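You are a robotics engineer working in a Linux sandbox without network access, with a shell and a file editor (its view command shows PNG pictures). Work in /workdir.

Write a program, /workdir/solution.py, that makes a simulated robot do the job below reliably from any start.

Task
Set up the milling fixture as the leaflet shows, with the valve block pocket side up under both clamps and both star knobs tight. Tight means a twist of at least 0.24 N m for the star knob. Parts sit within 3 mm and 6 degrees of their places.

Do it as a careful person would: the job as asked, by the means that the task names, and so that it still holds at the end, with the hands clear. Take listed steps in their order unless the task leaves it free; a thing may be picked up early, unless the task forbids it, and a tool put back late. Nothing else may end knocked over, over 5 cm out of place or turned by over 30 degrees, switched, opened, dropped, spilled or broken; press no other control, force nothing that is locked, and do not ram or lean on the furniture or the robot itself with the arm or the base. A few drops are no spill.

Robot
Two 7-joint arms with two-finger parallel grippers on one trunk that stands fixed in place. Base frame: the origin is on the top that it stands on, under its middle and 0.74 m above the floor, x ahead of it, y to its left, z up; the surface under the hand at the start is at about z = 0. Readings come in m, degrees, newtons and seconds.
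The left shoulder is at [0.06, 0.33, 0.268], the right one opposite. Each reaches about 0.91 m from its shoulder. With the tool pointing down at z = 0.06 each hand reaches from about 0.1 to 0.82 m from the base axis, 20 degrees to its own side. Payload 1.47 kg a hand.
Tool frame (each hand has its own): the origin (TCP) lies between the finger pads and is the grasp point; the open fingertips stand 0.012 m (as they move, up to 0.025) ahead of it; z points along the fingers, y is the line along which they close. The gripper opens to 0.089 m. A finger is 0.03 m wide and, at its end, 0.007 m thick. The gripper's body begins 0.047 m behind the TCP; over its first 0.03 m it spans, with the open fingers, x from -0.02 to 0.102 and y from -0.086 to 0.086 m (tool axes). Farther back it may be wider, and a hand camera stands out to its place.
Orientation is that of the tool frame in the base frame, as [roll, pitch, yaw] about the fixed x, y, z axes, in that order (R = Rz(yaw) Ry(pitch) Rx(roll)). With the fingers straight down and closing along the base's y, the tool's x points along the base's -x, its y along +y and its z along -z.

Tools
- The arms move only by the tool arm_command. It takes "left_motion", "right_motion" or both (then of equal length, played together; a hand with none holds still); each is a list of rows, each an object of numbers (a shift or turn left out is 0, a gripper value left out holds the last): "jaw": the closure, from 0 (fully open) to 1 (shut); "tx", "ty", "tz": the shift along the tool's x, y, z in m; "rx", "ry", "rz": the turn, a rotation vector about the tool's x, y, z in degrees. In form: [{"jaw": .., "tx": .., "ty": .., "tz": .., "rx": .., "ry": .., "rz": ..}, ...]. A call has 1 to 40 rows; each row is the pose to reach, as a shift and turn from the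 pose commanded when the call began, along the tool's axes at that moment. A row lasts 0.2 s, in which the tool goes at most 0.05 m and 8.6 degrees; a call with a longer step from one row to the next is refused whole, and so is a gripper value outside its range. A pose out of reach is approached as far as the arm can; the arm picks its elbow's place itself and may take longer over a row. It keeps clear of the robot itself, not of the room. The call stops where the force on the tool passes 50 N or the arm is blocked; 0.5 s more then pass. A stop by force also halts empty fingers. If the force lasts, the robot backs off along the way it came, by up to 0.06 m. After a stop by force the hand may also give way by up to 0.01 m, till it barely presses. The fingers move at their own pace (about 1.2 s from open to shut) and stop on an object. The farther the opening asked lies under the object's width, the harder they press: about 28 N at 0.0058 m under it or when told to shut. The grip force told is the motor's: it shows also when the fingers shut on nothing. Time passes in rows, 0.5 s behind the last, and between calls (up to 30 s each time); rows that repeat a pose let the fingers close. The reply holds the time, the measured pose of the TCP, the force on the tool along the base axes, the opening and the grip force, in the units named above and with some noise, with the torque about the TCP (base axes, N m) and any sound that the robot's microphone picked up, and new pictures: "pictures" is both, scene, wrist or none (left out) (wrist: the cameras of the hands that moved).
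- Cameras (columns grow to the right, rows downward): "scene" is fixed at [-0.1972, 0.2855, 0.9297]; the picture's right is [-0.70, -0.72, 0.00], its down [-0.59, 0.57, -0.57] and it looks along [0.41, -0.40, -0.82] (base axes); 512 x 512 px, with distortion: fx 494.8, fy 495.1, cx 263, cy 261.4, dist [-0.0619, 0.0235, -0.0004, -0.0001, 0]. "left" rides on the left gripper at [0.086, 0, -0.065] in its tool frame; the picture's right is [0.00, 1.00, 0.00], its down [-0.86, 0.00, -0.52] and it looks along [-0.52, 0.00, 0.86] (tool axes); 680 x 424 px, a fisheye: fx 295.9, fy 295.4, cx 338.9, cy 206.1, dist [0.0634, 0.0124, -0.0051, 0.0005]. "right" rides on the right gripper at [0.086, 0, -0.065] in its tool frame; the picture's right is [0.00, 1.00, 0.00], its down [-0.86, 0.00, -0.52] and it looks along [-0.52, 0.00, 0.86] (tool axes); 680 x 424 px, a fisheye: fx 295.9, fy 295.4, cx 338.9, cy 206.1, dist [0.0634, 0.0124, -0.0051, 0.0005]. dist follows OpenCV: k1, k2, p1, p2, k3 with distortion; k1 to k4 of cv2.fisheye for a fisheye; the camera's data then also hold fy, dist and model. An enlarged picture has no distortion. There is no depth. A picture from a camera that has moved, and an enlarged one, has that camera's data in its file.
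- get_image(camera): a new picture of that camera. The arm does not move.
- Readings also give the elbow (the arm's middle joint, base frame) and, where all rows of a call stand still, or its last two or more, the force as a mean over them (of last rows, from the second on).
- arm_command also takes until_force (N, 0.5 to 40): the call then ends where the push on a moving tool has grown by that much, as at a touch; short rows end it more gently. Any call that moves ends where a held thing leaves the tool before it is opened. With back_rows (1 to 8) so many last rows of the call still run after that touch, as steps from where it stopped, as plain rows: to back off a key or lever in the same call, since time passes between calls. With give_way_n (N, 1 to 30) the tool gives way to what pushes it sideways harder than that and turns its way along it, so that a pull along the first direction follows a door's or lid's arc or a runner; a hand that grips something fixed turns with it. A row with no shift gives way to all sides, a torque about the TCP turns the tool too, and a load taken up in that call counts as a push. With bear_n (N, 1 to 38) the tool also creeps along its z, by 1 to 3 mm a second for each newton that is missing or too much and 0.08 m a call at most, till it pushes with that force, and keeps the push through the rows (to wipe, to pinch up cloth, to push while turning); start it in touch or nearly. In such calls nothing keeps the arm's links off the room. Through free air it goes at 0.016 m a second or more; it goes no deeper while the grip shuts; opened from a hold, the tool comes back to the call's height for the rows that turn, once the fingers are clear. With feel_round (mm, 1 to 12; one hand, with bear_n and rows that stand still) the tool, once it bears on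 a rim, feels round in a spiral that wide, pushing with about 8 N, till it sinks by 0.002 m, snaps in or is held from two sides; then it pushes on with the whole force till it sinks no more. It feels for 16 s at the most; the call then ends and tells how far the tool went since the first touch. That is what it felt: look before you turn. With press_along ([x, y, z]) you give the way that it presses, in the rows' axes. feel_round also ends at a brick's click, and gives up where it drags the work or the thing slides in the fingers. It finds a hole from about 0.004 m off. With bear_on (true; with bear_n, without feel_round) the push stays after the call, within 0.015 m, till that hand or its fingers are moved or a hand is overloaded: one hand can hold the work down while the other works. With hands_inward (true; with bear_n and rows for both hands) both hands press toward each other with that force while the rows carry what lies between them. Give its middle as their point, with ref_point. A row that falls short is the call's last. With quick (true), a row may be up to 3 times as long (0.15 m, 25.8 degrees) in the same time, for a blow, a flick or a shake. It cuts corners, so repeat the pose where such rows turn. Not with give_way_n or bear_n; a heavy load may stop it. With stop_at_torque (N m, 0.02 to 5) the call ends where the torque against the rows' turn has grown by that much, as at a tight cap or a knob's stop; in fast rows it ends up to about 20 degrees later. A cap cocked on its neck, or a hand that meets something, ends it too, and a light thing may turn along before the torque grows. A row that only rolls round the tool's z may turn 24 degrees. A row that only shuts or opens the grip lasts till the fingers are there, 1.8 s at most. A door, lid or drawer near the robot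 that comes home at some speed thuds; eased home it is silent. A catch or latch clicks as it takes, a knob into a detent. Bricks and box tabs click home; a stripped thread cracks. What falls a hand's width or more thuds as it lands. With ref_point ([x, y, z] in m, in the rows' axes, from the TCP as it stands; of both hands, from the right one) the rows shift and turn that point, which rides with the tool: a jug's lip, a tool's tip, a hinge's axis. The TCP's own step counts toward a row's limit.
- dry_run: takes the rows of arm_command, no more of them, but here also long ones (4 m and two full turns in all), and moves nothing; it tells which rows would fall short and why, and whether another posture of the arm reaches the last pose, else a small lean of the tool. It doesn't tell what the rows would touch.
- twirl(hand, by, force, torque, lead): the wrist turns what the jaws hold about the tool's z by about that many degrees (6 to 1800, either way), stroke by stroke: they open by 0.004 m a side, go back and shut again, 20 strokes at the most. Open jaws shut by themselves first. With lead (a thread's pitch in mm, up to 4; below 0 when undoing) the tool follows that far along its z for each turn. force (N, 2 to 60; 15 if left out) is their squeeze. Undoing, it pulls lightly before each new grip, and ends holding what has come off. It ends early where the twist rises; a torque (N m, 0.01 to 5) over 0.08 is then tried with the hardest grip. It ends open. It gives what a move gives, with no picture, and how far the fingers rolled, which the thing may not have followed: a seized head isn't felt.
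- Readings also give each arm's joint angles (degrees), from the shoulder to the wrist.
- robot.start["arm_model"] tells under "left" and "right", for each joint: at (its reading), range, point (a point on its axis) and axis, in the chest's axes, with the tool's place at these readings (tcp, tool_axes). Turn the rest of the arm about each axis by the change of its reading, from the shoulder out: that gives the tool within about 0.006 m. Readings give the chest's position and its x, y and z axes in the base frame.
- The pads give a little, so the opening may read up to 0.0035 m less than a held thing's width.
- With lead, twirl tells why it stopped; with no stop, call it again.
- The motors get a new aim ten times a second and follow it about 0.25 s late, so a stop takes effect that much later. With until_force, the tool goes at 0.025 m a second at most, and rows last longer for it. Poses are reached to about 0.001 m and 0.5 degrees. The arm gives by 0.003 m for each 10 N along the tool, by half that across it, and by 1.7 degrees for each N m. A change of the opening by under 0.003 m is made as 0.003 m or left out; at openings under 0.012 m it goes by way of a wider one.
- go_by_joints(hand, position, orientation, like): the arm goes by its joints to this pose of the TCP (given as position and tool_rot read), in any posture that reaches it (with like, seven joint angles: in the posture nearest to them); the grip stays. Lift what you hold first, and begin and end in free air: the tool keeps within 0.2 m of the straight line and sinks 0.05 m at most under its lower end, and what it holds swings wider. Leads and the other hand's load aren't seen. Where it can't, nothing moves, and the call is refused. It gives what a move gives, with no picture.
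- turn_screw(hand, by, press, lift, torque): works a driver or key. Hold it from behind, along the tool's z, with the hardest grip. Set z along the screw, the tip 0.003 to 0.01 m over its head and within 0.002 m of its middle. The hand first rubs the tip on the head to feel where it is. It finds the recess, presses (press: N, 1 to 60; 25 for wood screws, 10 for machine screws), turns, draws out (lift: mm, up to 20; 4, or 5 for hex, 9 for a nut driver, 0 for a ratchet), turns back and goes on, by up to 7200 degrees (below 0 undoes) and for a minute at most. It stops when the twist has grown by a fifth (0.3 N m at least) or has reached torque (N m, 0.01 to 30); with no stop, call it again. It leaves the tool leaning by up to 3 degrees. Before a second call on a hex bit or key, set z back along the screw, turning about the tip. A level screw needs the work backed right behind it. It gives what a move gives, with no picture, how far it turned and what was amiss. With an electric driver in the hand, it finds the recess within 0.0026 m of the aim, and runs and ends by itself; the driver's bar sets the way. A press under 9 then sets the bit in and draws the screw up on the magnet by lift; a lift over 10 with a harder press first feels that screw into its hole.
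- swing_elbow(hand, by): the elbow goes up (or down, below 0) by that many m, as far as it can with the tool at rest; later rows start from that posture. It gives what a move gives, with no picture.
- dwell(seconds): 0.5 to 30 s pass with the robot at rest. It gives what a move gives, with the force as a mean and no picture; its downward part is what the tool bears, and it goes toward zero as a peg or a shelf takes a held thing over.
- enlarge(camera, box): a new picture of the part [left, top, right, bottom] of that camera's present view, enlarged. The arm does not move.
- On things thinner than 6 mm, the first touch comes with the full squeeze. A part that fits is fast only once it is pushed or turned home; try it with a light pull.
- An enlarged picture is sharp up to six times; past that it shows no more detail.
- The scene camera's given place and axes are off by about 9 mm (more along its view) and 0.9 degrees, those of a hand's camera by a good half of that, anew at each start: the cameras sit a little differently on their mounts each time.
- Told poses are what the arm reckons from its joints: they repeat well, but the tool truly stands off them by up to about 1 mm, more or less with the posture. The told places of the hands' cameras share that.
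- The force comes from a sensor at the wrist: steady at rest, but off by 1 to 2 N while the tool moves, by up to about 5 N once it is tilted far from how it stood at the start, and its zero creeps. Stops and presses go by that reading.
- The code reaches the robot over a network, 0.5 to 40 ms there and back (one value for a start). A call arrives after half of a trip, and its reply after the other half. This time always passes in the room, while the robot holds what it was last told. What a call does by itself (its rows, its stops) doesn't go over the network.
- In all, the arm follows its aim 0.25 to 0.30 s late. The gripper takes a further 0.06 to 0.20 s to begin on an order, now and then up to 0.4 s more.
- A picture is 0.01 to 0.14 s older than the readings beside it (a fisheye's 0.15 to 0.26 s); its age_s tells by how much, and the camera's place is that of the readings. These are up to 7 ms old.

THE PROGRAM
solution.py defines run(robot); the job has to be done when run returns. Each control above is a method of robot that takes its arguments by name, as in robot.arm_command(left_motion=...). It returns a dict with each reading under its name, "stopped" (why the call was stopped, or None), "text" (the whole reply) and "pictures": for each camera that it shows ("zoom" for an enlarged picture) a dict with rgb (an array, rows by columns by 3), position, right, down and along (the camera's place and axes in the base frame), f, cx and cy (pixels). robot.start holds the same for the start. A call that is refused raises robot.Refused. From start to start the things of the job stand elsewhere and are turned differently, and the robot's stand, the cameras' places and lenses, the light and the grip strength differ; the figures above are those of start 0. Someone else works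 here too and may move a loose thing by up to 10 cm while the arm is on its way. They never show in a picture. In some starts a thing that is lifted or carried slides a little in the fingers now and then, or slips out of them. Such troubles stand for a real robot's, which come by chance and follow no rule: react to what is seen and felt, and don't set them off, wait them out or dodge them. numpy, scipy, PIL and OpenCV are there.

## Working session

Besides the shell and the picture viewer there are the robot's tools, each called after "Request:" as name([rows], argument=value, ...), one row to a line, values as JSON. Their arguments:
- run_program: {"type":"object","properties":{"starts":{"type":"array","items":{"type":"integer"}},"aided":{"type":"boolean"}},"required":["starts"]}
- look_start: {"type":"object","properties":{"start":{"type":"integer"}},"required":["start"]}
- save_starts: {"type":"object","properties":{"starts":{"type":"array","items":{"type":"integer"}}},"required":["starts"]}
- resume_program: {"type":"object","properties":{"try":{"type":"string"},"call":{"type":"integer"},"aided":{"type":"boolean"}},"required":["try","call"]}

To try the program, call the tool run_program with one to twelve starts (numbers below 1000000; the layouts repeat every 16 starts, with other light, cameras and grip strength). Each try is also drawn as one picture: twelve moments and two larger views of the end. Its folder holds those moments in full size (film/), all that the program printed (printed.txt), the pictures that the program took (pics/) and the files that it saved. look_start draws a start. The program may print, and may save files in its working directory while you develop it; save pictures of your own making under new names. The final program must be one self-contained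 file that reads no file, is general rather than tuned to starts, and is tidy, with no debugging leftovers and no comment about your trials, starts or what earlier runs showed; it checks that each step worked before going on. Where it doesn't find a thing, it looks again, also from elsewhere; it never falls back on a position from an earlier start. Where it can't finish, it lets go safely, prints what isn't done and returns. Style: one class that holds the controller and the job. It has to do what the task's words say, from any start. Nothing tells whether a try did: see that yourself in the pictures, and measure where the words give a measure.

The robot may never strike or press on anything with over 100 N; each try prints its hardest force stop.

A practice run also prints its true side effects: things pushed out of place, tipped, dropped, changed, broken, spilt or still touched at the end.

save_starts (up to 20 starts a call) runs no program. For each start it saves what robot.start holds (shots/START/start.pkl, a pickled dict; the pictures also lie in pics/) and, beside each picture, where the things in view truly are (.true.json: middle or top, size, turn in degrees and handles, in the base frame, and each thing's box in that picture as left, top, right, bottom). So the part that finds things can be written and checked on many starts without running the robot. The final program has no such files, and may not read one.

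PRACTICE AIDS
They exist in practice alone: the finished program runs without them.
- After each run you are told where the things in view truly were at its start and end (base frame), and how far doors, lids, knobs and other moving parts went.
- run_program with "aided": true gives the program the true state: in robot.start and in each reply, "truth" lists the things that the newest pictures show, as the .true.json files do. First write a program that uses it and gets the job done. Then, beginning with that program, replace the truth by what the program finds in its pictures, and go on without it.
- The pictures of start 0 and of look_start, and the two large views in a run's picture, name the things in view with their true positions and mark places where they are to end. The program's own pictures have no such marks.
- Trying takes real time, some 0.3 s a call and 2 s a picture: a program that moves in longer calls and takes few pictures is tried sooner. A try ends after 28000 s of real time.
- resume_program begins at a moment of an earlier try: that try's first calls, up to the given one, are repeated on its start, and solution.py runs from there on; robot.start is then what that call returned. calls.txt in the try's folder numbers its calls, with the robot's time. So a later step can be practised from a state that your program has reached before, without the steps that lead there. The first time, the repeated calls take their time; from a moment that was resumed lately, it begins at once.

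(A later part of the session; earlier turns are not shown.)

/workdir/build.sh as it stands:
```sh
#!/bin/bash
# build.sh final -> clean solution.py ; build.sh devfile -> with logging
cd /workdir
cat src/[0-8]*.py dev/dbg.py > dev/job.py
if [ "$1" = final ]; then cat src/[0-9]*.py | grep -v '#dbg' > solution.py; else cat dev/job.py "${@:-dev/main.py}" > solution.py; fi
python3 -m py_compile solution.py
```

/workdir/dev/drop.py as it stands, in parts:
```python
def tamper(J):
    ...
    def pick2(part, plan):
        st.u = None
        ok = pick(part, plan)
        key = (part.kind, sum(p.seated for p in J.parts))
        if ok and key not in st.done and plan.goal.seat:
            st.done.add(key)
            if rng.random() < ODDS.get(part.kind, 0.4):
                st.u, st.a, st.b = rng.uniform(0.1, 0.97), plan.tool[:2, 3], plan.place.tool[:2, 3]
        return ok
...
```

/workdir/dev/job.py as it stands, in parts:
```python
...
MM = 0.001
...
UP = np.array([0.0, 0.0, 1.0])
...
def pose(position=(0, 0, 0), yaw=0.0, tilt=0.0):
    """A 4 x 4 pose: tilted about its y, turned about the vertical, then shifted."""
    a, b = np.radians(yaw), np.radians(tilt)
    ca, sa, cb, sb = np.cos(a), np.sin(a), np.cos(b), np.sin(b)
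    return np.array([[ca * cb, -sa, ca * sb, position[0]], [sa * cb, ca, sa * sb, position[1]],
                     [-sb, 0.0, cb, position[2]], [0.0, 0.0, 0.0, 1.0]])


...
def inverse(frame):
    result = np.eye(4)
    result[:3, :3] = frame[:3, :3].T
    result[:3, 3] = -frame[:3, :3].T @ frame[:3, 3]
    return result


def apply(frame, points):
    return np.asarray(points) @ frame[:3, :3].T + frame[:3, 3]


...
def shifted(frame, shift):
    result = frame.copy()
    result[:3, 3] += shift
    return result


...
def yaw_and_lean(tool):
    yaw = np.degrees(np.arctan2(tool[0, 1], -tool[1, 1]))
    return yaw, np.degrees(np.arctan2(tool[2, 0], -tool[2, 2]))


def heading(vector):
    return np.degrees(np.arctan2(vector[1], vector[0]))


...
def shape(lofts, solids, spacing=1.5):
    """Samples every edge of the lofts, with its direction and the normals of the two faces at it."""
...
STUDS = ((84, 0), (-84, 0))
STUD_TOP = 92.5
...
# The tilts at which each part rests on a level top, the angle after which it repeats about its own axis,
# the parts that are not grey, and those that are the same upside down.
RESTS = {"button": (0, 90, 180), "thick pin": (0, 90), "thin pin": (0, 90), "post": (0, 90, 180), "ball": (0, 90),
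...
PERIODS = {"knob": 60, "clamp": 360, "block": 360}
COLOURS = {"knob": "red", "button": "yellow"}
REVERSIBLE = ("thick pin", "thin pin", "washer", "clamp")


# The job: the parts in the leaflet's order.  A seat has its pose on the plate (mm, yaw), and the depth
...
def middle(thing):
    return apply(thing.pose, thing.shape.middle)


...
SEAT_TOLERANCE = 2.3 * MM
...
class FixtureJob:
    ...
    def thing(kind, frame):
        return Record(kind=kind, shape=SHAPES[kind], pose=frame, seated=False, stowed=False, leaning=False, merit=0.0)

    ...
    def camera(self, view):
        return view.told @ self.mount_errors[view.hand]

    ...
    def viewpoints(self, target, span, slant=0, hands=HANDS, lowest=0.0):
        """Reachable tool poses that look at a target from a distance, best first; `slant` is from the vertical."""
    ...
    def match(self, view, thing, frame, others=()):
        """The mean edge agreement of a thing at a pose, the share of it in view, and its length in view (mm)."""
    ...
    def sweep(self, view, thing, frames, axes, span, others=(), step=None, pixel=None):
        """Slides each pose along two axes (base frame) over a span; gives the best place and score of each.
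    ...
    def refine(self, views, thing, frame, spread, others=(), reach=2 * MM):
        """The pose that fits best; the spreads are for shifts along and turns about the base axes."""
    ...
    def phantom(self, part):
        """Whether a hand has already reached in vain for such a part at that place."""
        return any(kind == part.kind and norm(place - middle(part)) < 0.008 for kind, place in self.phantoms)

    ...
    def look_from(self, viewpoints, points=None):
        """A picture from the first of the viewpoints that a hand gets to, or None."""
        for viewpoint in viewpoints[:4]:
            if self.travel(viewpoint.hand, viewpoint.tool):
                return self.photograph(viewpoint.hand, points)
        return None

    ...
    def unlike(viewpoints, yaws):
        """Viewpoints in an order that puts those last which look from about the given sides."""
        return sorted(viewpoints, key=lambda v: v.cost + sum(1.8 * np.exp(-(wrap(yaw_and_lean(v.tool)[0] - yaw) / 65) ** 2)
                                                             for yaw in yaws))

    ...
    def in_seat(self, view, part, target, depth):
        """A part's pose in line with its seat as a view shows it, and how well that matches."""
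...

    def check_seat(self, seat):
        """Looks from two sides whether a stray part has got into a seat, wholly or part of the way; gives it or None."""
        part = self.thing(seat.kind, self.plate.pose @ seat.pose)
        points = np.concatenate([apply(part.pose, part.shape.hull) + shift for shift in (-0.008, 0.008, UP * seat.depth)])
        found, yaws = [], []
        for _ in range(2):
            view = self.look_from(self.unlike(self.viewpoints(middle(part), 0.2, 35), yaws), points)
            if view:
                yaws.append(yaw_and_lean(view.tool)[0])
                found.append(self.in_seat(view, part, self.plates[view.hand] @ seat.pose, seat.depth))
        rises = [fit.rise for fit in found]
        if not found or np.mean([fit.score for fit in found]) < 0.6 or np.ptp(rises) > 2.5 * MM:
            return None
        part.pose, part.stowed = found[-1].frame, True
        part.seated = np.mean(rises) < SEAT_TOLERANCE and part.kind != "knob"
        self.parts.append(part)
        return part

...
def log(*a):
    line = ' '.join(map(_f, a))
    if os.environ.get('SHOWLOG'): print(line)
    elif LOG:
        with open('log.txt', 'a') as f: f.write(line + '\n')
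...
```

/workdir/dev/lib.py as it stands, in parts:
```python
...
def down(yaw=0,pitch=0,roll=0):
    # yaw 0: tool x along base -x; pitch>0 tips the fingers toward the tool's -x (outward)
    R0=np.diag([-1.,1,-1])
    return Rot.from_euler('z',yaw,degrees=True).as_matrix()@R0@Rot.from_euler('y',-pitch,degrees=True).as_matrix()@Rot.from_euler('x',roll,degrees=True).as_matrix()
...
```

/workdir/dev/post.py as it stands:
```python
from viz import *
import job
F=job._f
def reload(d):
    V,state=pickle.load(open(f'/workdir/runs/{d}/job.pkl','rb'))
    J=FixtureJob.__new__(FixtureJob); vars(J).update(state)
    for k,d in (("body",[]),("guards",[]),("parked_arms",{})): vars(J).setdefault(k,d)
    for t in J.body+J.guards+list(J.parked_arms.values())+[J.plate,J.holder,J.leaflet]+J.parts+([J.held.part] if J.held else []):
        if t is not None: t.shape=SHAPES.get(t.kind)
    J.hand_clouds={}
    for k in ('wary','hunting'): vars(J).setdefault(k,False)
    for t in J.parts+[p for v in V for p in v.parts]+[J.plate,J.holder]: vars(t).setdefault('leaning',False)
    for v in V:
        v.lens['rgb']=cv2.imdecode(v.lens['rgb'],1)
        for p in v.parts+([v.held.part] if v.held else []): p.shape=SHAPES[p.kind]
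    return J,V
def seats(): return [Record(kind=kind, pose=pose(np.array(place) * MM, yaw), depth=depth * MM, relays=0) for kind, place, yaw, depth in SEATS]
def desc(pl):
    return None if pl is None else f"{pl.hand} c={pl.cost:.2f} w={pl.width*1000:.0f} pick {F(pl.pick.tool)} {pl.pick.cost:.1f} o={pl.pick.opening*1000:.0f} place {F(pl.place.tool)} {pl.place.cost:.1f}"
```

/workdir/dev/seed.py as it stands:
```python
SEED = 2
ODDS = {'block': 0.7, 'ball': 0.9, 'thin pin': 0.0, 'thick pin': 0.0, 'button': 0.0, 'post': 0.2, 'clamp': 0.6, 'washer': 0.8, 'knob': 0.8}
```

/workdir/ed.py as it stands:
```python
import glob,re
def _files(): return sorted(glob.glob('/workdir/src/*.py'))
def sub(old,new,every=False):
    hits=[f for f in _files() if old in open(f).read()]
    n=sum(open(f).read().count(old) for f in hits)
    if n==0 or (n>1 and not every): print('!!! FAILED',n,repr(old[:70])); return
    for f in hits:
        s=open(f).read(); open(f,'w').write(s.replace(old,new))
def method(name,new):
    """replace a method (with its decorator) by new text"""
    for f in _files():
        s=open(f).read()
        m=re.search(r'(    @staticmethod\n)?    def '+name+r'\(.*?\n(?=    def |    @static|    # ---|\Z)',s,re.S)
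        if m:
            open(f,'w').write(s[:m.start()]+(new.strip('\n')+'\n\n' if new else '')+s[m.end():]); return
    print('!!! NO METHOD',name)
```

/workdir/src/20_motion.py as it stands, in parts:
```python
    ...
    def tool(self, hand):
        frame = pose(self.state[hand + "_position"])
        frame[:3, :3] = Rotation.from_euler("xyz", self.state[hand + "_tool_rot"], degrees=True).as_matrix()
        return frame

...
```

View /workdir/tmp/a.png

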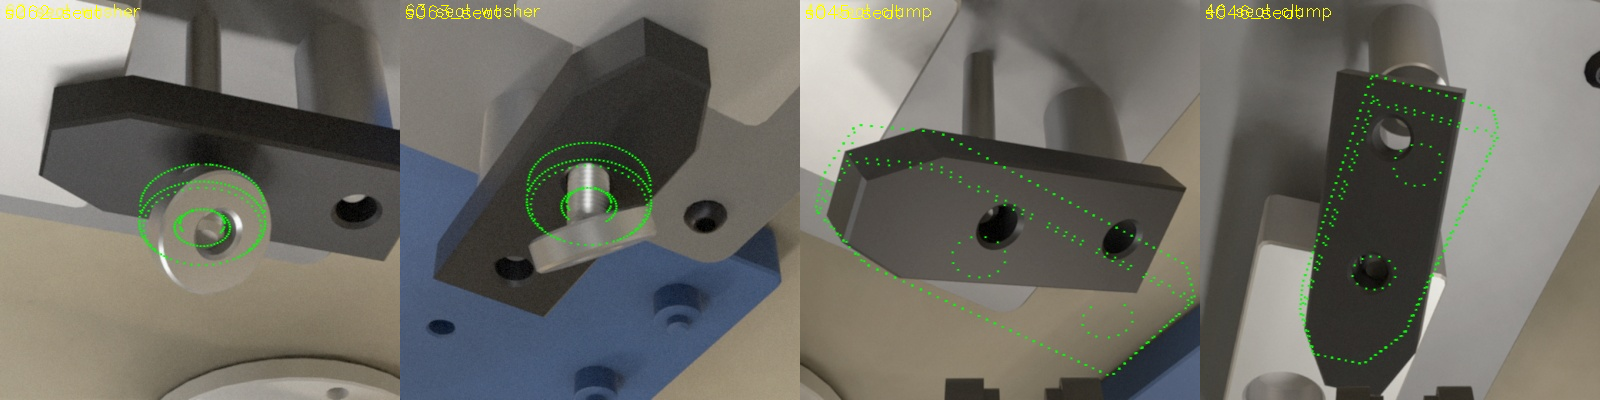

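```bash
cd /workdir && cat > tmp/e.py <<'E'
from ed import *
method('check_seat','''
    def perched(self, views, seat):
        """A part that hangs askew on the stud of a seat, as two views show it; or None."""
        part, others = self.thing(seat.kind, None), [self.plate] + self.parts
        tip = pose(np.r_[STUDS[int(seat.pose[0, 3] < 0)], STUD_TOP] * MM)
        hanging = inverse(tip) @ shifted(seat.pose, UP * (seat.depth - 3 * MM))
        frames = [self.plate.pose @ shifted(tip, -UP * sunk) @ pose(yaw=side, tilt=tilt) @ pose(yaw=yaw - side) @ hanging
                  for tilt in range(0, 50, 12) for side in range(0, 360 if tilt else 1, 30)
                  for sunk in np.arange(0, seat.depth if tilt < 20 else MM, 6 * MM)
                  for yaw in range(0, PERIODS.get(seat.kind, 1), 10)]
        for view, count in zip(views, (60, 10)):
            found = self.sweep(view, part, frames, self.camera(view)[:3, :2].T, 4 * MM, others, 0.9 * MM)
            frames = [frame for _, frame in found[:count]]
        for frame in frames:
            frame = self.refine(views, part, frame, (2, 2, 2, 6, 6, 6), others)
            merit = min(self.match(view, part, frame, others).score for view in views)
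            if merit > part.merit:
                part.pose, part.merit = frame, merit
        part.stowed, part.leaning = seat.kind != "knob", True
        log('  perched', part.pose, part.merit)  #dbg
        return part if part.merit > 0.55 and not self.phantom(part) else None

    def check_seat(self, seat):
        """Looks from two sides whether a stray part has got into a seat, wholly or part of the way; gives it or None."""
        part = self.thing(seat.kind, self.plate.pose @ seat.pose)
        points = np.concatenate([apply(part.pose, part.shape.hull) + shift for shift in (-0.008, 0.008, UP * seat.depth)])
        views = []
        for _ in range(2):
            yaws = [yaw_and_lean(view.tool)[0] for view in views]
            views += filter(None, [self.look_from(self.unlike(self.viewpoints(middle(part), 0.2, 35), yaws), points)])
        found = [self.in_seat(view, part, self.plates[view.hand] @ seat.pose, seat.depth) for view in views]
        rises = [fit.rise for fit in found]
        if found and np.mean([fit.score for fit in found]) > 0.6 and np.ptp(rises) < 2.5 * MM:
            part.pose, part.stowed = found[-1].frame, True
            part.seated = np.mean(rises) < SEAT_TOLERANCE and part.kind != "knob"
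        else:
            part = self.perched(views, seat) if len(views) == 2 and seat.kind in ON_STUDS else None
        self.parts += filter(None, [part])
        return part
''')
sub('''REVERSIBLE = ("thick pin", "thin pin", "washer", "clamp")
''','''REVERSIBLE = ("thick pin", "thin pin", "washer", "clamp")
ON_STUDS = ("clamp", "washer", "knob")
''')
sub('''# the parts that are not grey, and those that are the same upside down.''','''# the parts that are not grey, those that are the same upside down, and those that go on the studs.''')
E
PYTHONPATH=. python3 tmp/e.py && ./build.sh && cd dev && cat > t35.py <<'E'
from post import *
import re,glob
S=seats()
for run in sys.argv[1:]:
    J,V=reload(run); J.held=None; J.phantoms=[]
    lines=open(f'/workdir/runs/{run}/log.txt').read().split('\n')
    for i,l in enumerate(lines[:-5]):
        if '[view' in l and 'seating' in lines[i+1] and '[view' in lines[i+3] and 'seating' in lines[i+4]:
            a,b=int(l.split()[1]),int(lines[i+3].split()[1])
            if b>=len(V) or V[a].held or V[b].held or V[a].tool[2,3]<0.14: continue
            J.parts=[p for p in V[a].parts]; n=sum(p.seated for p in J.parts)
            if n>=len(S) or S[n].kind not in ON_STUDS: continue
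            t=time.time(); p=J.perched([V[a],V[b]],S[n])
            print(run,a,S[n].kind,lines[i+1][-45:],p and (middle(p).round(4),np.degrees(np.arccos(p.pose[2,2])).round(),heading(p.pose[:3,0]).round()),round(time.time()-t))
            for v in (V[a],V[b]): v.cache.clear()
E
timeout 560 python3 t35.py 028_start13 028_start4 028_start6 028_start9 028_start15 | cut -c1-200
```

```text
028_start13 142 washer 099] {score=0.1616 share=0.9469 length=160.4} None 2
028_start13 154 washer 361] {score=0.2153 share=0.9734 length=159.6} (array([ 0.2833, -0.2352,  0.0912]), np.float64(40.0), np.float64(84.0)) 1
028_start13 190 washer 9357] {score=0.3401 share=0.977 length=160.6} (array([ 0.2831, -0.2354,  0.091 ]), np.float64(41.0), np.float64(84.0)) 1
028_start4 101 clamp 5392] {score=0.06429 share=0.8383 length=234} None 12
028_start4 111 clamp 197] {score=0.2668 share=0.9607 length=296.8} (array([ 0.2807, -0.3414,  0.0904]), np.float64(20.0), np.float64(96.0)) 10
028_start4 117 clamp  18.4278] {score=0.1803 share=1 length=275.5} (array([ 0.2804, -0.3419,  0.0908]), np.float64(25.0), np.float64(96.0)) 12
028_start4 122 clamp 2 27.048 ] {score=0.224 share=1 length=311.3} (array([ 0.2802, -0.3418,  0.0908]), np.float64(24.0), np.float64(96.0)) 11
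028_start4 131 clamp  20.3351] {score=0.1349 share=1 length=312.7} (array([ 0.2811, -0.3409,  0.0912]), np.float64(19.0), np.float64(121.0)) 9
028_start4 166 clamp  28.9559] {score=0.1356 share=1 length=309.8} (array([ 0.281 , -0.3407,  0.091 ]), np.float64(19.0), np.float64(121.0)) 9
028_start4 172 clamp 1565 29.3387] {score=0.14 share=1 length=311} (array([ 0.2809, -0.3407,  0.0908]), np.float64(19.0), np.float64(121.0)) 9
028_start4 208 clamp 362] {score=0.1252 share=0.9846 length=303.2} (array([ 0.2815, -0.3412,  0.091 ]), np.float64(21.0), np.float64(121.0)) 9
028_start6 78 clamp 34] {score=0.04328 share=0.7464 length=206.4} None 8
028_start6 103 knob   6.2994] {score=0.1384 share=1 length=202.8} None 1
028_start6 118 knob 5 7.6181] {score=0.9157 share=1 length=204.4} (array([ 0.2801, -0.1345,  0.1042]), np.float64(1.0), np.float64(101.0)) 1
028_start9 78 washer 706] {score=0.2053 share=0.9116 length=155.6} None 1
028_start15 61 clamp 824] {score=0.06439 share=0.857 length=234.6} None 8
```

```bash
cd /workdir && sed -i 's/rng.uniform(0.1, 0.97)/rng.uniform(*URANGE)/' dev/drop.py && echo "URANGE = (0.1, 0.97)" >> dev/seed.py && cat > dev/seed2.py <<'E'
SEED = 3
ODDS = {'block': 0.0, 'ball': 0.0, 'thin pin': 0.0, 'thick pin': 0.0, 'button': 0.0, 'post': 0.0, 'clamp': 1.0, 'washer': 1.0, 'knob': 0.6}
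URANGE = (0.93, 0.995)
E
./build.sh dev/main.py dev/drop.py dev/seed2.py && cat dev/main.py && tail -5 solution.py
```

```text
def run(robot):
    LOG.append(1)
    import faulthandler, resource
    hang = open('hang.txt', 'w')
    class Spy:
        Refused = robot.Refused; start = robot.start
        def __getattr__(self, name):
            def call(**k):
                faulthandler.dump_traceback_later(240, file=hang)
                r = getattr(robot, name)(**k)
                t = r.get('text', '')
                for line in t.split('\n'):
                    if any(w in line.lower() for w in ('sound', 'heard', 'thud', 'crack', 'click')): log('    SOUND', r.get('clock'), name, line)
                return r
            return call
    J = FixtureJob(Spy())
    views = []
    shoot = J.photograph
    def keep(*a, **k):
        v = shoot(*a, **k)
        w = Record(**{**vars(v), 'cache': {}})
        w.lens = {**v.lens, 'rgb': cv2.imencode('.png', v.lens['rgb'])[1]}
        if w.held: w.held = Record(**{**vars(w.held), 'part': Record(**{**vars(w.held.part), 'shape': None})})
        w.parts = [Record(**{**vars(p), 'shape': None}) for p in J.parts]
        w.holder = J.holder and J.holder.pose
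        w.clock = J.state['clock']
        log('      [view', len(views), ']', resource.getrusage(0).ru_maxrss // 1000, 'MB')
        views.append(w); return v
    J.photograph = keep
    if 'tamper' in globals(): tamper(J)
    t = time.process_time()
    try:
        J.run()
    except Exception:
        log(traceback.format_exc()); print(traceback.format_exc())
    faulthandler.cancel_dump_traceback_later()
    text = open('log.txt').read()
    print('seated', sum(p.seated for p in J.parts), 'views', len(views), 'cpu', round(time.process_time() - t), 'MB', resource.getrusage(0).ru_maxrss // 1000,
          {w: text.count(w) for w in ('SLIPPED', 'RELAY', 'NOT THERE', 'NOT OUT', 'NO ROUTE', 'REFUSED', 'STOP J', 'SOUND', ' feel [', 'NUDGE', 'FREE', 'BLOCKER', 'in hand again') if w in text})
    del J.photograph
    for k in [k for k, v in vars(J).items() if callable(v)]: delattr(J, k)
    J.robot = None; J.doubts = []
    pickle.dump((views, vars(J)), open('job.pkl', 'wb'))
        search(*a, **k); log('   SEARCHED', J.state['clock'], J.missing())
    J.command, J.by_joints, J.pick, J.search = command2, by_joints2, pick2, search2
SEED = 3
ODDS = {'block': 0.0, 'ball': 0.0, 'thin pin': 0.0, 'thick pin': 0.0, 'button': 0.0, 'post': 0.0, 'clamp': 1.0, 'washer': 1.0, 'knob': 0.6}
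URANGE = (0.93, 0.995)
```

Request:
run_program(starts=[12,13,14,15,4,9], aided=true)

```text
start 12: the program ran to its end; ended at 764 s after 448 calls; force stops 0; side effects: none; picture: runs/030_start12/film.png
truly, at the start (base frame, m): rest button middle [0.247, -0.578, 0.013], turned 8.0 degrees; rest button middle [0.406, -0.416, 0.013], turned -6.0 degrees; rest button middle [0.17, -0.302, 0.013], turned 30.0 degrees; thick locating pin middle [0.124, -0.461, 0.023], turned -48.0 degrees; thin locating pin middle [0.293, -0.393, 0.029], turned -95.0 degrees; tooling ball middle [0.347, -0.561, 0.027], turned 152.0 degrees; valve block middle [0.075, 0.149, 0.012], turned 90.0 degrees; heel post middle [0.325, -0.308, 0.01], turned 87.0 degrees; strap clamp middle [0.418, -0.097, 0.006], turned -23.0 degrees; thick washer middle [0.355, -0.346, 0.032], turned -95.0 degrees; heel post middle [0.402, -0.545, 0.01], turned 56.0 degrees; strap clamp middle [0.126, 0.014, 0.006], turned 40.0 degrees; thick washer middle [0.351, -0.397, 0.032], turned -95.0 degrees; star knob middle [0.591, 0.075, 0.014], turned -9.0 degrees; star knob middle [0.31, 0.091, 0.014], turned -89.0 degrees; fixture parts holder middle [0.291, -0.419, 0.017], turned -95.0 degrees
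truly, at the end (base frame, m): rest button middle [0.28, -0.204, 0.03], turned 118.0 degrees; rest button middle [0.298, -0.096, 0.03], turned -7.0 degrees; rest button middle [0.262, -0.096, 0.03], turned 79.0 degrees; thick locating pin middle [0.268, -0.126, 0.039], turned -61.0 degrees; thin locating pin middle [0.268, -0.176, 0.039], turned -49.0 degrees; tooling ball middle [0.347, -0.561, 0.027], turned 152.0 degrees; valve block middle [0.28, -0.15, 0.054], turned -90.0 degrees; heel post middle [0.325, -0.308, 0.01], turned 87.0 degrees; strap clamp middle [0.418, -0.097, 0.006], turned -23.0 degrees; thick washer middle [0.355, -0.346, 0.032], turned -95.0 degrees; heel post middle [0.28, -0.034, 0.045], turned 14.0 degrees; strap clamp middle [0.126, 0.014, 0.006], turned 40.0 degrees; thick washer middle [0.351, -0.397, 0.032], turned -95.0 degrees; star knob middle [0.591, 0.075, 0.014], turned -9.0 degrees; star knob middle [0.31, 0.091, 0.014], turned -89.0 degrees
Not done: the post cannot be grasped where it lies. Still to be fitted: post, clamp, clamp, washer, washer, knob, knob, ball.
seated 7 views 85 cpu 313 MB 377 {'SLIPPED': 2, 'NO ROUTE': 2, ' feel [': 1, 'NUDGE': 1, 'FREE': 2, 'in hand again': 4}

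start 13: the program ran to its end; ended at 741 s after 492 calls; force stops 0; side effects: none; picture: runs/030_start13/film.png
truly, at the start (base frame, m): rest button middle [0.452, -0.31, 0.013], turned 3.0 degrees; rest button middle [0.155, -0.154, 0.013], turned 10.0 degrees; rest button middle [0.176, -0.452, 0.013], turned 7.0 degrees; thick locating pin middle [0.422, -0.026, 0.023], turned -44.0 degrees; thin locating pin middle [0.302, -0.37, 0.029], turned -89.0 degrees; tooling ball middle [0.396, -0.474, 0.027], turned 81.0 degrees; valve block middle [0.145, 0.135, 0.012], turned 157.0 degrees; heel post middle [0.181, -0.24, 0.028], turned -134.0 degrees; strap clamp middle [0.486, 0.19, 0.006], turned -174.0 degrees; thick washer middle [0.359, -0.317, 0.032], turned -89.0 degrees; heel post middle [0.219, -0.567, 0.028], turned 132.0 degrees; strap clamp middle [0.288, 0.067, 0.006], turned -138.0 degrees; thick washer middle [0.36, -0.369, 0.032], turned -89.0 degrees; star knob middle [0.281, 0.197, 0.014], turned 35.0 degrees; star knob middle [0.162, -0.105, 0.014], turned 108.0 degrees; leaflet middle [0.58, -0.158, 0.133], turned -89.0 degrees
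truly, at the end (base frame, m): rest button middle [0.262, -0.096, 0.03], turned 103.0 degrees; rest button middle [0.184, -0.122, 0.013], turned -179.0 degrees; rest button middle [0.298, -0.096, 0.03], turned -2.0 degrees; thick locating pin middle [0.422, -0.026, 0.023], turned -44.0 degrees; thin locating pin middle [0.302, -0.37, 0.029], turned -89.0 degrees; tooling ball middle [0.396, -0.474, 0.027], turned 81.0 degrees; valve block middle [0.145, 0.135, 0.012], turned 157.0 degrees; heel post middle [0.181, -0.24, 0.028], turned -134.0 degrees; strap clamp middle [0.486, 0.19, 0.006], turned -174.0 degrees; thick washer middle [0.359, -0.317, 0.032], turned -89.0 degrees; heel post middle [0.219, -0.567, 0.028], turned 132.0 degrees; strap clamp middle [0.288, 0.067, 0.006], turned -138.0 degrees; thick washer middle [0.36, -0.369, 0.032], turned -89.0 degrees; star knob middle [0.281, 0.197, 0.014], turned 35.0 degrees; star knob middle [0.161, -0.105, 0.014], turned 107.0 degrees
Not done: no button was found. Still to be fitted: button, thick pin, thin pin, block, post, post, clamp, clamp, washer, washer, knob, knob, ball.
seated 2 views 113 cpu 119 MB 397 {'SLIPPED': 1, 'NO ROUTE': 4, 'FREE': 4}

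start 14: the program ran to its end; ended at 1709 s after 835 calls; force stops 0; side effects: none; picture: runs/030_start14/film.png
truly, at the start (base frame, m): rest button middle [0.297, -0.01, 0.008], turned -179.0 degrees; rest button middle [0.157, -0.17, 0.013], turned -164.0 degrees; rest button middle [0.194, -0.068, 0.013], turned 115.0 degrees; thick locating pin middle [0.392, -0.01, 0.023], turned 15.0 degrees; thin locating pin middle [0.295, -0.114, 0.029], turned -90.0 degrees; tooling ball middle [0.4, 0.03, 0.027], turned -141.0 degrees; valve block middle [0.206, 0.402, 0.012], turned 166.0 degrees; heel post middle [0.221, -0.271, 0.01], turned 175.0 degrees; strap clamp middle [0.552, 0.503, 0.006], turned 145.0 degrees; thick washer middle [0.353, -0.062, 0.032], turned -90.0 degrees; heel post middle [0.401, -0.086, 0.028], turned 2.0 degrees; strap clamp middle [0.376, 0.233, 0.006], turned -84.0 degrees; thick washer middle [0.353, -0.114, 0.032], turned -90.0 degrees; star knob middle [0.063, 0.161, 0.014], turned 87.0 degrees; star knob middle [0.359, 0.372, 0.014], turned 96.0 degrees; leaflet middle [0.539, 0.211, 0.133], turned -86.0 degrees
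truly, at the end (base frame, m): rest button middle [0.28, 0.096, 0.029], turned 73.0 degrees; rest button middle [0.298, 0.204, 0.03], turned 176.0 degrees; rest button middle [0.262, 0.204, 0.03], turned 165.0 degrees; thick locating pin middle [0.268, 0.174, 0.039], turned 25.0 degrees; thin locating pin middle [0.268, 0.124, 0.039], turned -19.0 degrees; tooling ball middle [0.336, 0.15, 0.044], turned 159.0 degrees; valve block middle [0.28, 0.15, 0.054], turned -90.0 degrees; heel post middle [0.28, 0.034, 0.045], turned 4.0 degrees; strap clamp middle [0.28, 0.06, 0.072], turned -90.0 degrees; thick washer middle [0.28, 0.234, 0.081], turned -61.0 degrees; heel post middle [0.28, 0.266, 0.045], turned 92.0 degrees; strap clamp middle [0.28, 0.24, 0.072], turned 90.0 degrees; thick washer middle [0.28, 0.066, 0.081], turned -74.0 degrees; star knob middle [0.28, 0.066, 0.098], turned 106.0 degrees; star knob middle [0.28, 0.234, 0.098], turned 67.0 degrees
The fixture is set up and both knobs are tight.
seated 15 views 117 cpu 266 MB 390 {'SLIPPED': 5, 'RELAY': 4, 'NOT THERE': 3, 'NOT OUT': 1, 'NO ROUTE': 1, 'REFUSED': 1, ' feel [': 5, 'FREE': 2}

start 15: the program ran to its end; ended at 1122 s after 702 calls; force stops 0; side effects: none; picture: runs/030_start15/film.png
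truly, at the start (base frame, m): rest button middle [0.366, 0.004, 0.013], turned 31.0 degrees; rest button middle [0.139, -0.258, 0.013], turned -62.0 degrees; rest button middle [0.391, -0.408, 0.013], turned 179.0 degrees; thick locating pin middle [0.394, -0.267, 0.023], turned -143.0 degrees; thin locating pin middle [0.272, -0.287, 0.029], turned -83.0 degrees; tooling ball middle [0.163, -0.15, 0.027], turned -68.0 degrees; valve block middle [0.275, 0.22, 0.012], turned -94.0 degrees; heel post middle [0.432, -0.187, 0.028], turned -148.0 degrees; strap clamp middle [0.066, 0.194, 0.006], turned 126.0 degrees; thick washer middle [0.323, -0.229, 0.032], turned -83.0 degrees; heel post middle [0.373, -0.165, 0.028], turned 31.0 degrees; strap clamp middle [0.178, 0.117, 0.006], turned 172.0 degrees; thick washer middle [0.329, -0.28, 0.032], turned -83.0 degrees; star knob middle [0.359, 0.372, 0.014], turned 48.0 degrees; star knob middle [0.432, 0.248, 0.014], turned -142.0 degrees; leaflet middle [0.586, 0.035, 0.133], turned -93.0 degrees
truly, at the end (base frame, m): rest button middle [0.262, 0.004, 0.03], turned 91.0 degrees; rest button middle [0.298, 0.004, 0.03], turned -172.0 degrees; rest button middle [0.28, -0.104, 0.03], turned -71.0 degrees; thick locating pin middle [0.268, -0.026, 0.039], turned -92.0 degrees; thin locating pin middle [0.268, -0.076, 0.039], turned -79.0 degrees; tooling ball middle [0.163, -0.15, 0.027], turned -68.0 degrees; valve block middle [0.28, -0.05, 0.054], turned -90.0 degrees; heel post middle [0.28, -0.166, 0.045], turned 162.0 degrees; strap clamp middle [0.28, -0.14, 0.072], turned -90.0 degrees; thick washer middle [0.28, 0.034, 0.081], turned -62.0 degrees; heel post middle [0.28, 0.066, 0.045], turned 122.0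 degrees; strap clamp middle [0.28, 0.04, 0.072], turned 90.0 degrees; thick washer middle [0.299, -0.154, 0.033], turned -13.0 degrees; star knob middle [0.359, 0.372, 0.014], turned 48.0 degrees; star knob middle [0.432, 0.248, 0.014], turned -142.0 degrees
Not done: the washer cannot be grasped where it lies. Still to be fitted: washer, knob, knob, ball.
seated 11 views 126 cpu 301 MB 378 {'SLIPPED': 4, 'RELAY': 1, ' feel [': 1, 'NUDGE': 1, 'in hand again': 2}

start 4: the program ran to its end; ended at 1620 s after 855 calls; force stops 0; side effects: none; picture: runs/030_start4/film.png
truly, at the start (base frame, m): rest button middle [0.378, -0.23, 0.013], turned -10.0 degrees; rest button middle [0.433, -0.518, 0.013], turned -74.0 degrees; rest button middle [0.089, -0.453, 0.013], turned 151.0 degrees; thick locating pin middle [0.061, -0.531, 0.006], turned -82.0 degrees; thin locating pin middle [0.173, -0.532, 0.029], turned -97.0 degrees; tooling ball middle [0.255, -0.64, 0.027], turned -75.0 degrees; valve block middle [0.158, 0.043, 0.012], turned -175.0 degrees; heel post middle [0.066, -0.624, 0.028], turned 121.0 degrees; strap clamp middle [0.239, -0.039, 0.006], turned 18.0 degrees; thick washer middle [0.238, -0.488, 0.032], turned -97.0 degrees; heel post middle [0.175, -0.324, 0.028], turned 95.0 degrees; strap clamp middle [0.249, 0.151, 0.006], turned -85.0 degrees; thick washer middle [0.231, -0.54, 0.032], turned -97.0 degrees; star knob middle [0.353, 0.019, 0.014], turned -145.0 degrees; star knob middle [0.38, -0.283, 0.014], turned -98.0 degrees; fixture parts holder middle [0.17, -0.558, 0.017], turned -97.0 degrees
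truly, at the end (base frame, m): rest button middle [0.262, -0.196, 0.03], turned -131.0 degrees; rest button middle [0.28, -0.304, 0.029], turned 73.0 degrees; rest button middle [0.298, -0.196, 0.029], turned 141.0 degrees; thin locating pin middle [0.268, -0.276, 0.039], turned 11.0 degrees; tooling ball middle [0.336, -0.25, 0.044], turned -55.0 degrees; valve block middle [0.28, -0.25, 0.054], turned -90.0 degrees; heel post middle [0.28, -0.366, 0.045], turned -139.0 degrees; strap clamp middle [0.28, -0.16, 0.072], turned 90.0 degrees; thick washer middle [0.28, -0.166, 0.081], turned 114.0 degrees; heel post middle [0.28, -0.134, 0.045], turned 166.0 degrees; strap clamp middle [0.28, -0.34, 0.072], turned -90.0 degrees; thick washer middle [0.28, -0.334, 0.081], turned -46.0 degrees; star knob middle [0.28, -0.334, 0.098], turned -154.0 degrees; star knob middle [0.28, -0.166, 0.098], turned -28.0 degrees
The fixture is set up and both knobs are tight.
seated 15 views 143 cpu 227 MB 392 {'SLIPPED': 4, 'RELAY': 1, 'NO ROUTE': 1, ' feel [': 5, 'FREE': 1, 'in hand again': 4}

start 9: the program ran to its end; ended at 1355 s after 659 calls; force stops 0; side effects: none; picture: runs/030_start9/film.png
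truly, at the start (base frame, m): rest button middle [0.144, 0.057, 0.013], turned 45.0 degrees; rest button middle [0.135, -0.217, 0.013], turned 113.0 degrees; rest button middle [0.435, -0.211, 0.013], turned 137.0 degrees; thick locating pin middle [0.431, -0.178, 0.023], turned 88.0 degrees; thin locating pin middle [0.28, -0.323, 0.029], turned -88.0 degrees; tooling ball middle [0.181, -0.262, 0.027], turned -107.0 degrees; valve block middle [0.244, 0.331, 0.012], turned -12.0 degrees; heel post middle [0.398, -0.294, 0.028], turned 10.0 degrees; strap clamp middle [0.242, 0.153, 0.006], turned -135.0 degrees; thick washer middle [0.336, -0.27, 0.032], turned -88.0 degrees; heel post middle [0.425, -0.356, 0.028], turned 162.0 degrees; strap clamp middle [0.419, 0.072, 0.006], turned 97.0 degrees; thick washer middle [0.338, -0.322, 0.032], turned -88.0 degrees; star knob middle [0.402, -0.07, 0.014], turned -71.0 degrees; star knob middle [0.388, 0.216, 0.014], turned -2.0 degrees; leaflet middle [0.586, 0.044, 0.133], turned -98.0 degrees
truly, at the end (base frame, m): rest button middle [0.262, 0.004, 0.03], turned 45.0 degrees; rest button middle [0.28, -0.104, 0.029], turned -7.0 degrees; rest button middle [0.298, 0.004, 0.029], turned 167.0 degrees; thick locating pin middle [0.268, -0.026, 0.039], turned 27.0 degrees; thin locating pin middle [0.268, -0.076, 0.039], turned -90.0 degrees; tooling ball middle [0.336, -0.05, 0.044], turned -118.0 degrees; valve block middle [0.28, -0.05, 0.054], turned -90.0 degrees; heel post middle [0.28, 0.066, 0.045], turned -20.0 degrees; strap clamp middle [0.28, 0.04, 0.072], turned 91.0 degrees; thick washer middle [0.28, 0.034, 0.081], turned -58.0 degrees; heel post middle [0.28, -0.166, 0.045], turned -108.0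 degrees; strap clamp middle [0.28, -0.14, 0.072], turned -90.0 degrees; thick washer middle [0.28, -0.134, 0.081], turned -34.0 degrees; star knob middle [0.28, 0.034, 0.098], turned -130.0 degrees; star knob middle [0.28, -0.134, 0.098], turned -98.0 degrees
The fixture is set up and both knobs are tight.
seated 15 views 107 cpu 227 MB 377 {'SLIPPED': 4, ' feel [': 5, 'in hand again': 1}
```

```bash
cd /workdir && grep -v -E "guess|\[snap|\[view" runs/030_start12/log.txt | tail -42 | cut -c1-230
```

```text
  grip 0.0561 0.056 23.1 (0.9, -1.1, 0.2)
    feel_to [ 0.  -0.9  0.2] None (0.6, -0.4, -4.5)
  place {tool=<[ 279.2 -144.7   65.1] yaw -90.0 lean -0.0> cost=0.8349 index=0 opening=0.0681 target=<[ 279.3 -150.2   41.8] yaw 90.0 z [-0.001 -0.     1.   ]>}
    STOP 573.3 stopped in row 4 (right hand): the held thing left the tool; the commanded pose is now the measured one <[ 75.3 121.  130.7] yaw 90.5 lean 0.0>
  SLIPPED 577 [0.0753 0.1267 0.1193]
   TRUTH valve block [ 76. 146.  12.] tilt 0 yaw 89
tile [0.12   0.1298 0.    ] 1 {'block'}
  blob [0.0702 0.1568 0.025 ] 7713 True False None
  blob [ 0.0473 -0.0383  0.025 ] 162 False False None
inspect [0.0702 0.1568 0.025 ]
  blob [0.0735 0.1429 0.025 ] 6609 True True (block, 1, [0.0758 0.146  0.012 ], 0.9422, 1.929, False)
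   SEARCHED 584.8 set()
584.8 block <[ 75.8 146.   -0. ] yaw -91.1 z [0. 0. 1.]> (right, direct, 2.542, <[ 75.8 146.   23.8] yaw 88.9 lean -0.0>, 0.068, <[ 0.   0.  23.8] yaw 180.0 lean 0.0>)
  hover <[ 75.5 146.4   0.4] yaw -91.0 z [0. 0. 1.]> [-0.3323  0.411   0.4153] {score=0.8015 share=1 length=478.9}
    feel_to [-0.1158  0.0147  0.209 ] None (0.6, -0.7, 0.1)
  grip 0.0561 0.056 22.5 (0, -2.1, 3.8)
    feel_to [ 0.6 -0.5 -0.6] None (0.8, -0.6, -4.3)
  place {tool=<[ 279.2 -150.5   65.9] yaw -90.0 lean -0.0> cost=0.8454 index=0 opening=0.0681 target=<[ 279.3 -150.2   41.8] yaw 90.0 z [-0.001 -0.     1.   ]>}
    NO ROUTE right <[ 75.8 146.1  35.9] yaw 89.2 lean 0.1> <[ 279.2 -150.5  103.9] yaw -90.0 lean -0.0>
    FREE right <[ 75.8 146.1  35.9] yaw 89.2 lean 0.1> <[195.8 146.1 155.9] yaw 54.2 lean 0.0>
  in hand [ 0.5241 -0.2138  0.5589  0.084   0.0054  0.0944] 0.416 0.416
  in hand again [-0.3966  1.0228  3.2478 -0.0943  0.3584 -0.1067] 0.8023 0.4431
  plate [ 0.1085 -0.2169 -0.    ] {score=0.9057 share=0.1344 length=193.9}
    feel_to [0.1743 0.6628 5.3311] stopped in row 17 (right hand): the force on the tool change (0.5, -0.7, -3)
  seating [0.0396 0.4001 0.3983] {score=0.8344 share=1 length=448.5}
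  seating [0.2359 0.5384 0.1583] {score=0.8746 share=1 length=476.2}
631.7 post <[ 295.6 -309.8   10. ] yaw -179.1 lean -90.0> None
631.7 post <[ 377.9 -529.6   10. ] yaw -42.0 z [ 0.829 -0.56   0.   ]> (right, direct, 5.873, <[ 415.8 -555.2   31.1] yaw -34.0 lean -35.0>, 0.032, <[-25.4   0.   43.5] yaw 0.0 lean 55.0>)
  hover <[ 378.4 -530.    10.3] yaw 145.8 lean -90.0> [ 0.4842 -0.4061  0.2152] {score=0.7465 share=1 length=199.2}
    feel_to [0.4697 0.5727 0.597 ] None (-0.7, -0.1, 0.4)
  grip 0.0197 0.02 22.7 (-0.9, -0.1, 0.4)
    feel_to [-0.5  0.1  0.1] None (-1, -0.3, -0.7)
  place {tool=<[263.  -20.5  62.3] yaw -40.0 lean 55.1> cost=2.535 index=23 opening=0.0317 target=<[279.4 -34.2  16.8] yaw -40.0 z [-0.001 -0.     1.   ]>}
  in hand [-0.5161  0.6439 -0.3664 -0.0202 -0.3212 -0.021 ] 0.5349 0.5349
  in hand again [ 0.1489  0.8265 -1.8082 -0.0289  0.6369 -0.0499] 0.7365 0.5944
  plate [-0.4298  0.0879  0.    ] {score=0.4947 share=0.01747 length=24.79}
    feel_to [0.5308 0.5267 6.8076] stopped in row 13 (right hand): the force on the tool change (4.5, 0.3, -0.4)
    feel [1.0308 0.6267 1.0076] 0.0, 1.0]]
  seating [ 0.1037 -0.0512  2.097 ] {score=0.7501 share=1 length=186.7}
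  seating [-0.4716  0.7116  1.2367] {score=0.7433 share=1 length=199}
725.4 post <[ 295.6 -309.8   10. ] yaw -179.1 lean -90.0> None
  NUDGE? None
```

```bash
cd /workdir && grep -n -v -E "guess|\[snap" runs/030_start13/log.txt | sed -n '/SLIPPED/,$p' | head -70 | cut -c1-200; grep -B12 SLIPPED runs/030_start13/log.txt | cut -c1-200
```

```text
289:  SLIPPED 233.4 [ 0.1848 -0.1169  0.1031]
290:   TRUTH rest button [ 452. -310.   13.] tilt 0 yaw 3
291:   TRUTH rest button [ 184. -122.   13.] tilt 180 yaw -179
292:   TRUTH rest button [ 176. -452.   13.] tilt 0 yaw 7
293:tile [ 0.18   -0.1098  0.    ] 1 {'button'}
294:      [view 35 ] 397 MB
295:  blob [ 0.1858 -0.123   0.025 ] 192 True False None
296:tile [ 0.22   -0.0098  0.    ] 0.3668 {'button'}
297:      [view 36 ] 397 MB
298:  blob [ 0.1868 -0.1174  0.025 ] 195 True False None
299:tile [ 0.32   -0.2698  0.    ] 0.2534 {'button'}
300:      [view 37 ] 397 MB
301:  blob [ 0.1918 -0.1296  0.025 ] 126 False False None
302:tile [0.18   0.1902 0.    ] 0.2018 {'button'}
303:      [view 38 ] 397 MB
304:tile [0.4    0.3502 0.    ] 0.171 {'button'}
305:      [view 39 ] 397 MB
306:tile [0.5    0.1302 0.    ] 0.1456 {'button'}
307:      [view 40 ] 397 MB
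308:tile [ 0.5    -0.5498  0.    ] 0.1298 {'button'}
309:      [view 41 ] 397 MB
310:  blob [ 0.4095 -0.4637  0.025 ] 44 True False None
311:tile [ 0.16   -0.6098  0.    ] 0.1009 {'button'}
312:      [view 42 ] 397 MB
313:tile [ 0.12   -0.2898  0.    ] 0.07235 {'button'}
314:      [view 43 ] 397 MB
315:  blob [ 0.1928 -0.1307  0.025 ] 259 False False None
316:tile [0.14   0.3902 0.    ] 0.05181 {'button'}
317:      [view 44 ] 397 MB
318:tile [0.52   0.4102 0.    ] 0.04122 {'button'}
319:      [view 45 ] 397 MB
320:tile [ 0.46   -0.0698  0.    ] 0.03289 {'button'}
321:      [view 46 ] 397 MB
322:tile [ 0.5    -0.7298  0.    ] 0.02718 {'button'}
323:      [view 47 ] 397 MB
324:tile [ 0.14   -0.7498  0.    ] 0.01746 {'button'}
325:      [view 48 ] 397 MB
326:tile [ 0.3    -0.5298  0.    ] 0.01426 {'button'}
327:      [view 49 ] 397 MB
328:tile [ 0.5    -0.4298  0.    ] 0.01169 {'button'}
329:      [view 50 ] 397 MB
330:tile [0.46   0.0502 0.    ] 0.01003 {'button'}
331:      [view 51 ] 397 MB
332:tile [0.12   0.0102 0.    ] 0.00812 {'button'}
333:      [view 52 ] 397 MB
334:  blob [ 0.0559 -0.0337  0.025 ] 1028 True False None
335:  blob [ 0.1848 -0.119   0.025 ] 109 True False None
336:inspect [ 0.0559 -0.0337  0.025 ]
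337:      [view 53 ] 397 MB
338:inspect [ 0.0559 -0.0337  0.025 ]
339:      [view 54 ] 397 MB
340:inspect [ 0.0559 -0.0337  0.025 ]
341:      [view 55 ] 397 MB
342:tile [ 0.1    -0.3898  0.    ] 0.005992 {'button'}
343:      [view 56 ] 397 MB
344:tile [0.34   0.3502 0.    ] 0.004851 {'button'}
345:      [view 57 ] 397 MB
346:tile [0.56   0.3702 0.    ] 0.003447 {'button'}
347:      [view 58 ] 397 MB
348:tile [ 0.44   -0.0298  0.    ] 0.002762 {'button'}
349:      [view 59 ] 397 MB
350:tile [ 0.44   -0.0298  0.    ] 0.002663 {'button'}
351:      [view 60 ] 397 MB
352:tile [ 0.44   -0.0298  0.    ] 0.002661 {'button'}
353:      [view 61 ] 397 MB
354:tile [ 0.44   -0.0298  0.    ] 0.002661 {'button'}
355:      [view 62 ] 397 MB
356:tile [ 0.44   -0.0298  0.    ] 0.002661 {'button'}
357:      [view 63 ] 397 MB
358:tile [ 0.44   -0.0298  0.    ] 0.002661 {'button'}
found block <[146.2 135.2   0. ] yaw -23.1 z [ 0. -0.  1.]> 1.62
found button <[ 453.9 -310.1   -0. ] yaw -0.0 z [ 0. -0.  1.]> 1.505
found post <[ 220.3 -567.6    0. ] yaw -0.0 z [ 0. -0.  1.]> 1.519
190.1 button <[ 156.4 -154.1    0. ] yaw -0.0 z [-0. -0.  1.]> (left, direct, 2.711, <[ 156.4 -154.1   39.8] yaw -70.0 lean -0.0>, 0.028, <[ 0.   0.  39.8] yaw 0.0 lean 0.0>)
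      [view 34 ] 397 MB
  hover <[ 156.  -153.6    0. ] yaw -0.0 z [-0. -0.  1.]> [-0.4401  0.5614  0.0177] {score=0.8343 share=1 length=129.3}
      [snap 0 ]
    feel_to [ 0.1274 -0.2425 -0.3261] None (0, 0, 0.1)
  grip 0.0157 0.016 27.3 (0.1, -0.2, 0.5)
    feel_to [0.  0.3 0.4] None (0, 0.2, -0.4)
  place {tool=<[263.4 -96.2  56.8] yaw -120.0 lean -0.1> cost=0.5399 index=15 opening=0.0277 target=<[263.6 -95.8  16.9] yaw -120.0 z [-0.001 -0.002  1.   ]>}
    STOP 229.1 stopped in row 4 (left hand): the held thing left the tool; the commanded pose is now the measured one <[ 184.  -117.6  130.9] yaw -75.2 lean -0.4>
  SLIPPED 233.4 [ 0.1848 -0.1169  0.1031]
```

```bash
cd /workdir && grep -n -v -E "guess|\[snap" runs/030_start15/log.txt | tail -22 | cut -c1-230
```

```text
793:1077 washer <[ 291.5 -157.3   77.3] yaw -35.3 z [ 0.008 -0.016  1.   ]> (left, direct, 5.042, <[ 291.7 -157.8  104.5] yaw -65.3 lean -1.0>, 0.036, <[ 0.   0.  27.2] yaw 0.0 lean 0.0>)
794:      [view 123 ] 378 MB
795:  hover <[ 291.4 -158.1   78.8] yaw -35.3 z [ 0.005 -0.01   1.   ]> [-0.136  -0.7794  1.5223] {score=0.9461 share=1 length=188.5}
797:    feel_to [ 0.3568 -0.3119 -0.4509] None (-0.5, 0.8, 1.1)
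798:    STOP 1092 stopped in row 1 (left hand): the held thing left the tool; the commanded pose is now the measured one <[ 291.1 -157.4  106.1] yaw -65.2 lean -0.7>
799:  grip 0 0.024 22.8 (-0.3, 0.7, 0.3)
800:   TRUTH thick washer [280.  34.  81.] tilt 0 yaw -62
801:   TRUTH thick washer [ 299. -154.   33.] tilt 0 yaw -13
802:tile [ 0.28   -0.1505  0.    ] 1 {'washer'}
803:      [view 124 ] 378 MB
804:  blob [ 0.3288 -0.1967  0.025 ] 136 True False None
805:  blob [ 0.3115 -0.1439  0.025 ] 106 True False None
806:  blob [ 0.3043 -0.1511  0.025 ] 96 True False None
807:  blob [ 0.3031 -0.1655  0.025 ] 91 True False None
808:  blob [ 0.3237 -0.0508  0.025 ] 146 False False None
809:  blob [ 0.2821 -0.0397  0.025 ] 44 False False None
810:inspect [ 0.3115 -0.1439  0.025 ]
811:      [view 125 ] 378 MB
820:  blob [ 0.308  -0.1549  0.025 ] 121 True True (washer, 1, [ 0.3005 -0.1545  0.033 ], 0.7399, 1.562, False)
821:   SEARCHED 1100 set()
822:1100 washer <[ 300.5 -154.5   30. ] yaw 0.0 z [-0.  0.  1.]> None
823:  NUDGE? None
```

```bash
cd /workdir && grep -E "AHEAD|found post|survey" runs/030_start12/log.txt | cut -c1-260; for d in runs/*_start12; do echo $d $(grep -c . $d/log.txt 2>/dev/null) $(grep -h -E "^The fix|Not done" $d/printed.txt | cut -c1-60); done; grep -h -E "post <\[ *29[0-9]" runs/02*_start12/log.txt | cut -c1-260 | tail -8; ls runs/030_start12/film
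```

```text
survey {left=<[ 279.4 -150.7    0.1] yaw 90.0 z [-0.     0.001  1.   ]> right=<[ 279.3 -150.2   -0.2] yaw 90.0 z [-0.001 -0.     1.   ]>} leaflet 0.9421 [ 0.4994 -0.2432  0.0101] holder [ 0.2884 -0.4188 -0.    ]
found post <[ 295.6 -309.8   10. ] yaw -179.1 lean -90.0> 1.183
found post <[ 377.9 -529.6   10. ] yaw -42.0 z [ 0.829 -0.56   0.   ]> 1.166
  AHEAD post <[ 295.6 -309.8   10. ] yaw -179.1 lean -90.0> None None
runs/011_start12
runs/012_start12 13
runs/021_start12
runs/022_start12 2324 Not done: no block was found. Still to be fitted: block, pos
runs/023_start12 1517 Not done: the post cannot be grasped where it lies. Still to
runs/024_start12 794 The fixture is set up and both knobs are tight.
runs/030_start12 565 Not done: the post cannot be grasped where it lies. Still to
found post <[ 296.2 -306.7   10. ] yaw -3.6 z [ 0.999 -0.052  0.   ]> 1.384
1000 post <[ 295.9 -309.3   10. ] yaw -179.9 lean -90.0> None
1072 post <[ 295.9 -309.3   10. ] yaw -179.9 lean -90.0> None
1132 post <[ 295.9 -309.3   10. ] yaw -179.9 lean -90.0> None
1194 post <[ 295.9 -309.3   10. ] yaw -179.9 lean -90.0> None
found post <[ 296.3 -307.3   10. ] yaw -8.1 z [ 0.999 -0.052  0.   ]> 1.341
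641.7 post <[ 296.3 -307.3   10. ] yaw -8.1 z [ 0.999 -0.052  0.   ]> None
715.5 post <[ 296.3 -307.3   10. ] yaw -8.1 z [ 0.999 -0.052  0.   ]> None
00_0s.png
01_28s.png
02_53s.png
03_91s.png
04_131s.png
05_165s.png
06_213s.png
07_271s.png
08_367s.png
09_491s.png
10_608s.png
11_764s.png
```

Request:
look_start(start=12)

```text
clock: 0.0
left_position: [0.3181, -0.04, 0.3709]
left_tool_rot: [180.0, 0.0, 180.0]
left_wrist_force: [0.0, 0.0, 0.0]
left_torque: [0.0, 0.0, 0.0]
left_finger_gap: 0.0887
left_grip_force: 0.0
left_joint angles: [33.1, -5.1, 20.7, 98.8, 1.9, 86.0, -126.4]
left_elbow: [0.069, 0.302, 0.5641]
right_position: [0.3647, -0.4657, 0.3693]
right_tool_rot: [-180.0, 0.0, 179.9]
right_wrist_force: [0.0, 0.0, 0.0]
right_torque: [0.0, 0.0, 0.0]
right_finger_gap: 0.0887
right_grip_force: 0.0
right_joint angles: [-55.0, -30.3, 22.2, 119.3, 11.0, 89.1, 144.2]
right_elbow: [0.016, -0.232, 0.546]
chest position: [-0.0001, -0.0001, 0.268]
chest axes: [[1.0, 0.0, 0.0], [0.0, 1.0, 0.0], [0.0, 0.0, 1.0]]
pictures: runs/031_start12/pics/000_scene.png, runs/031_start12/pics/000_right.png, runs/031_start12/pics/000_left.png
```

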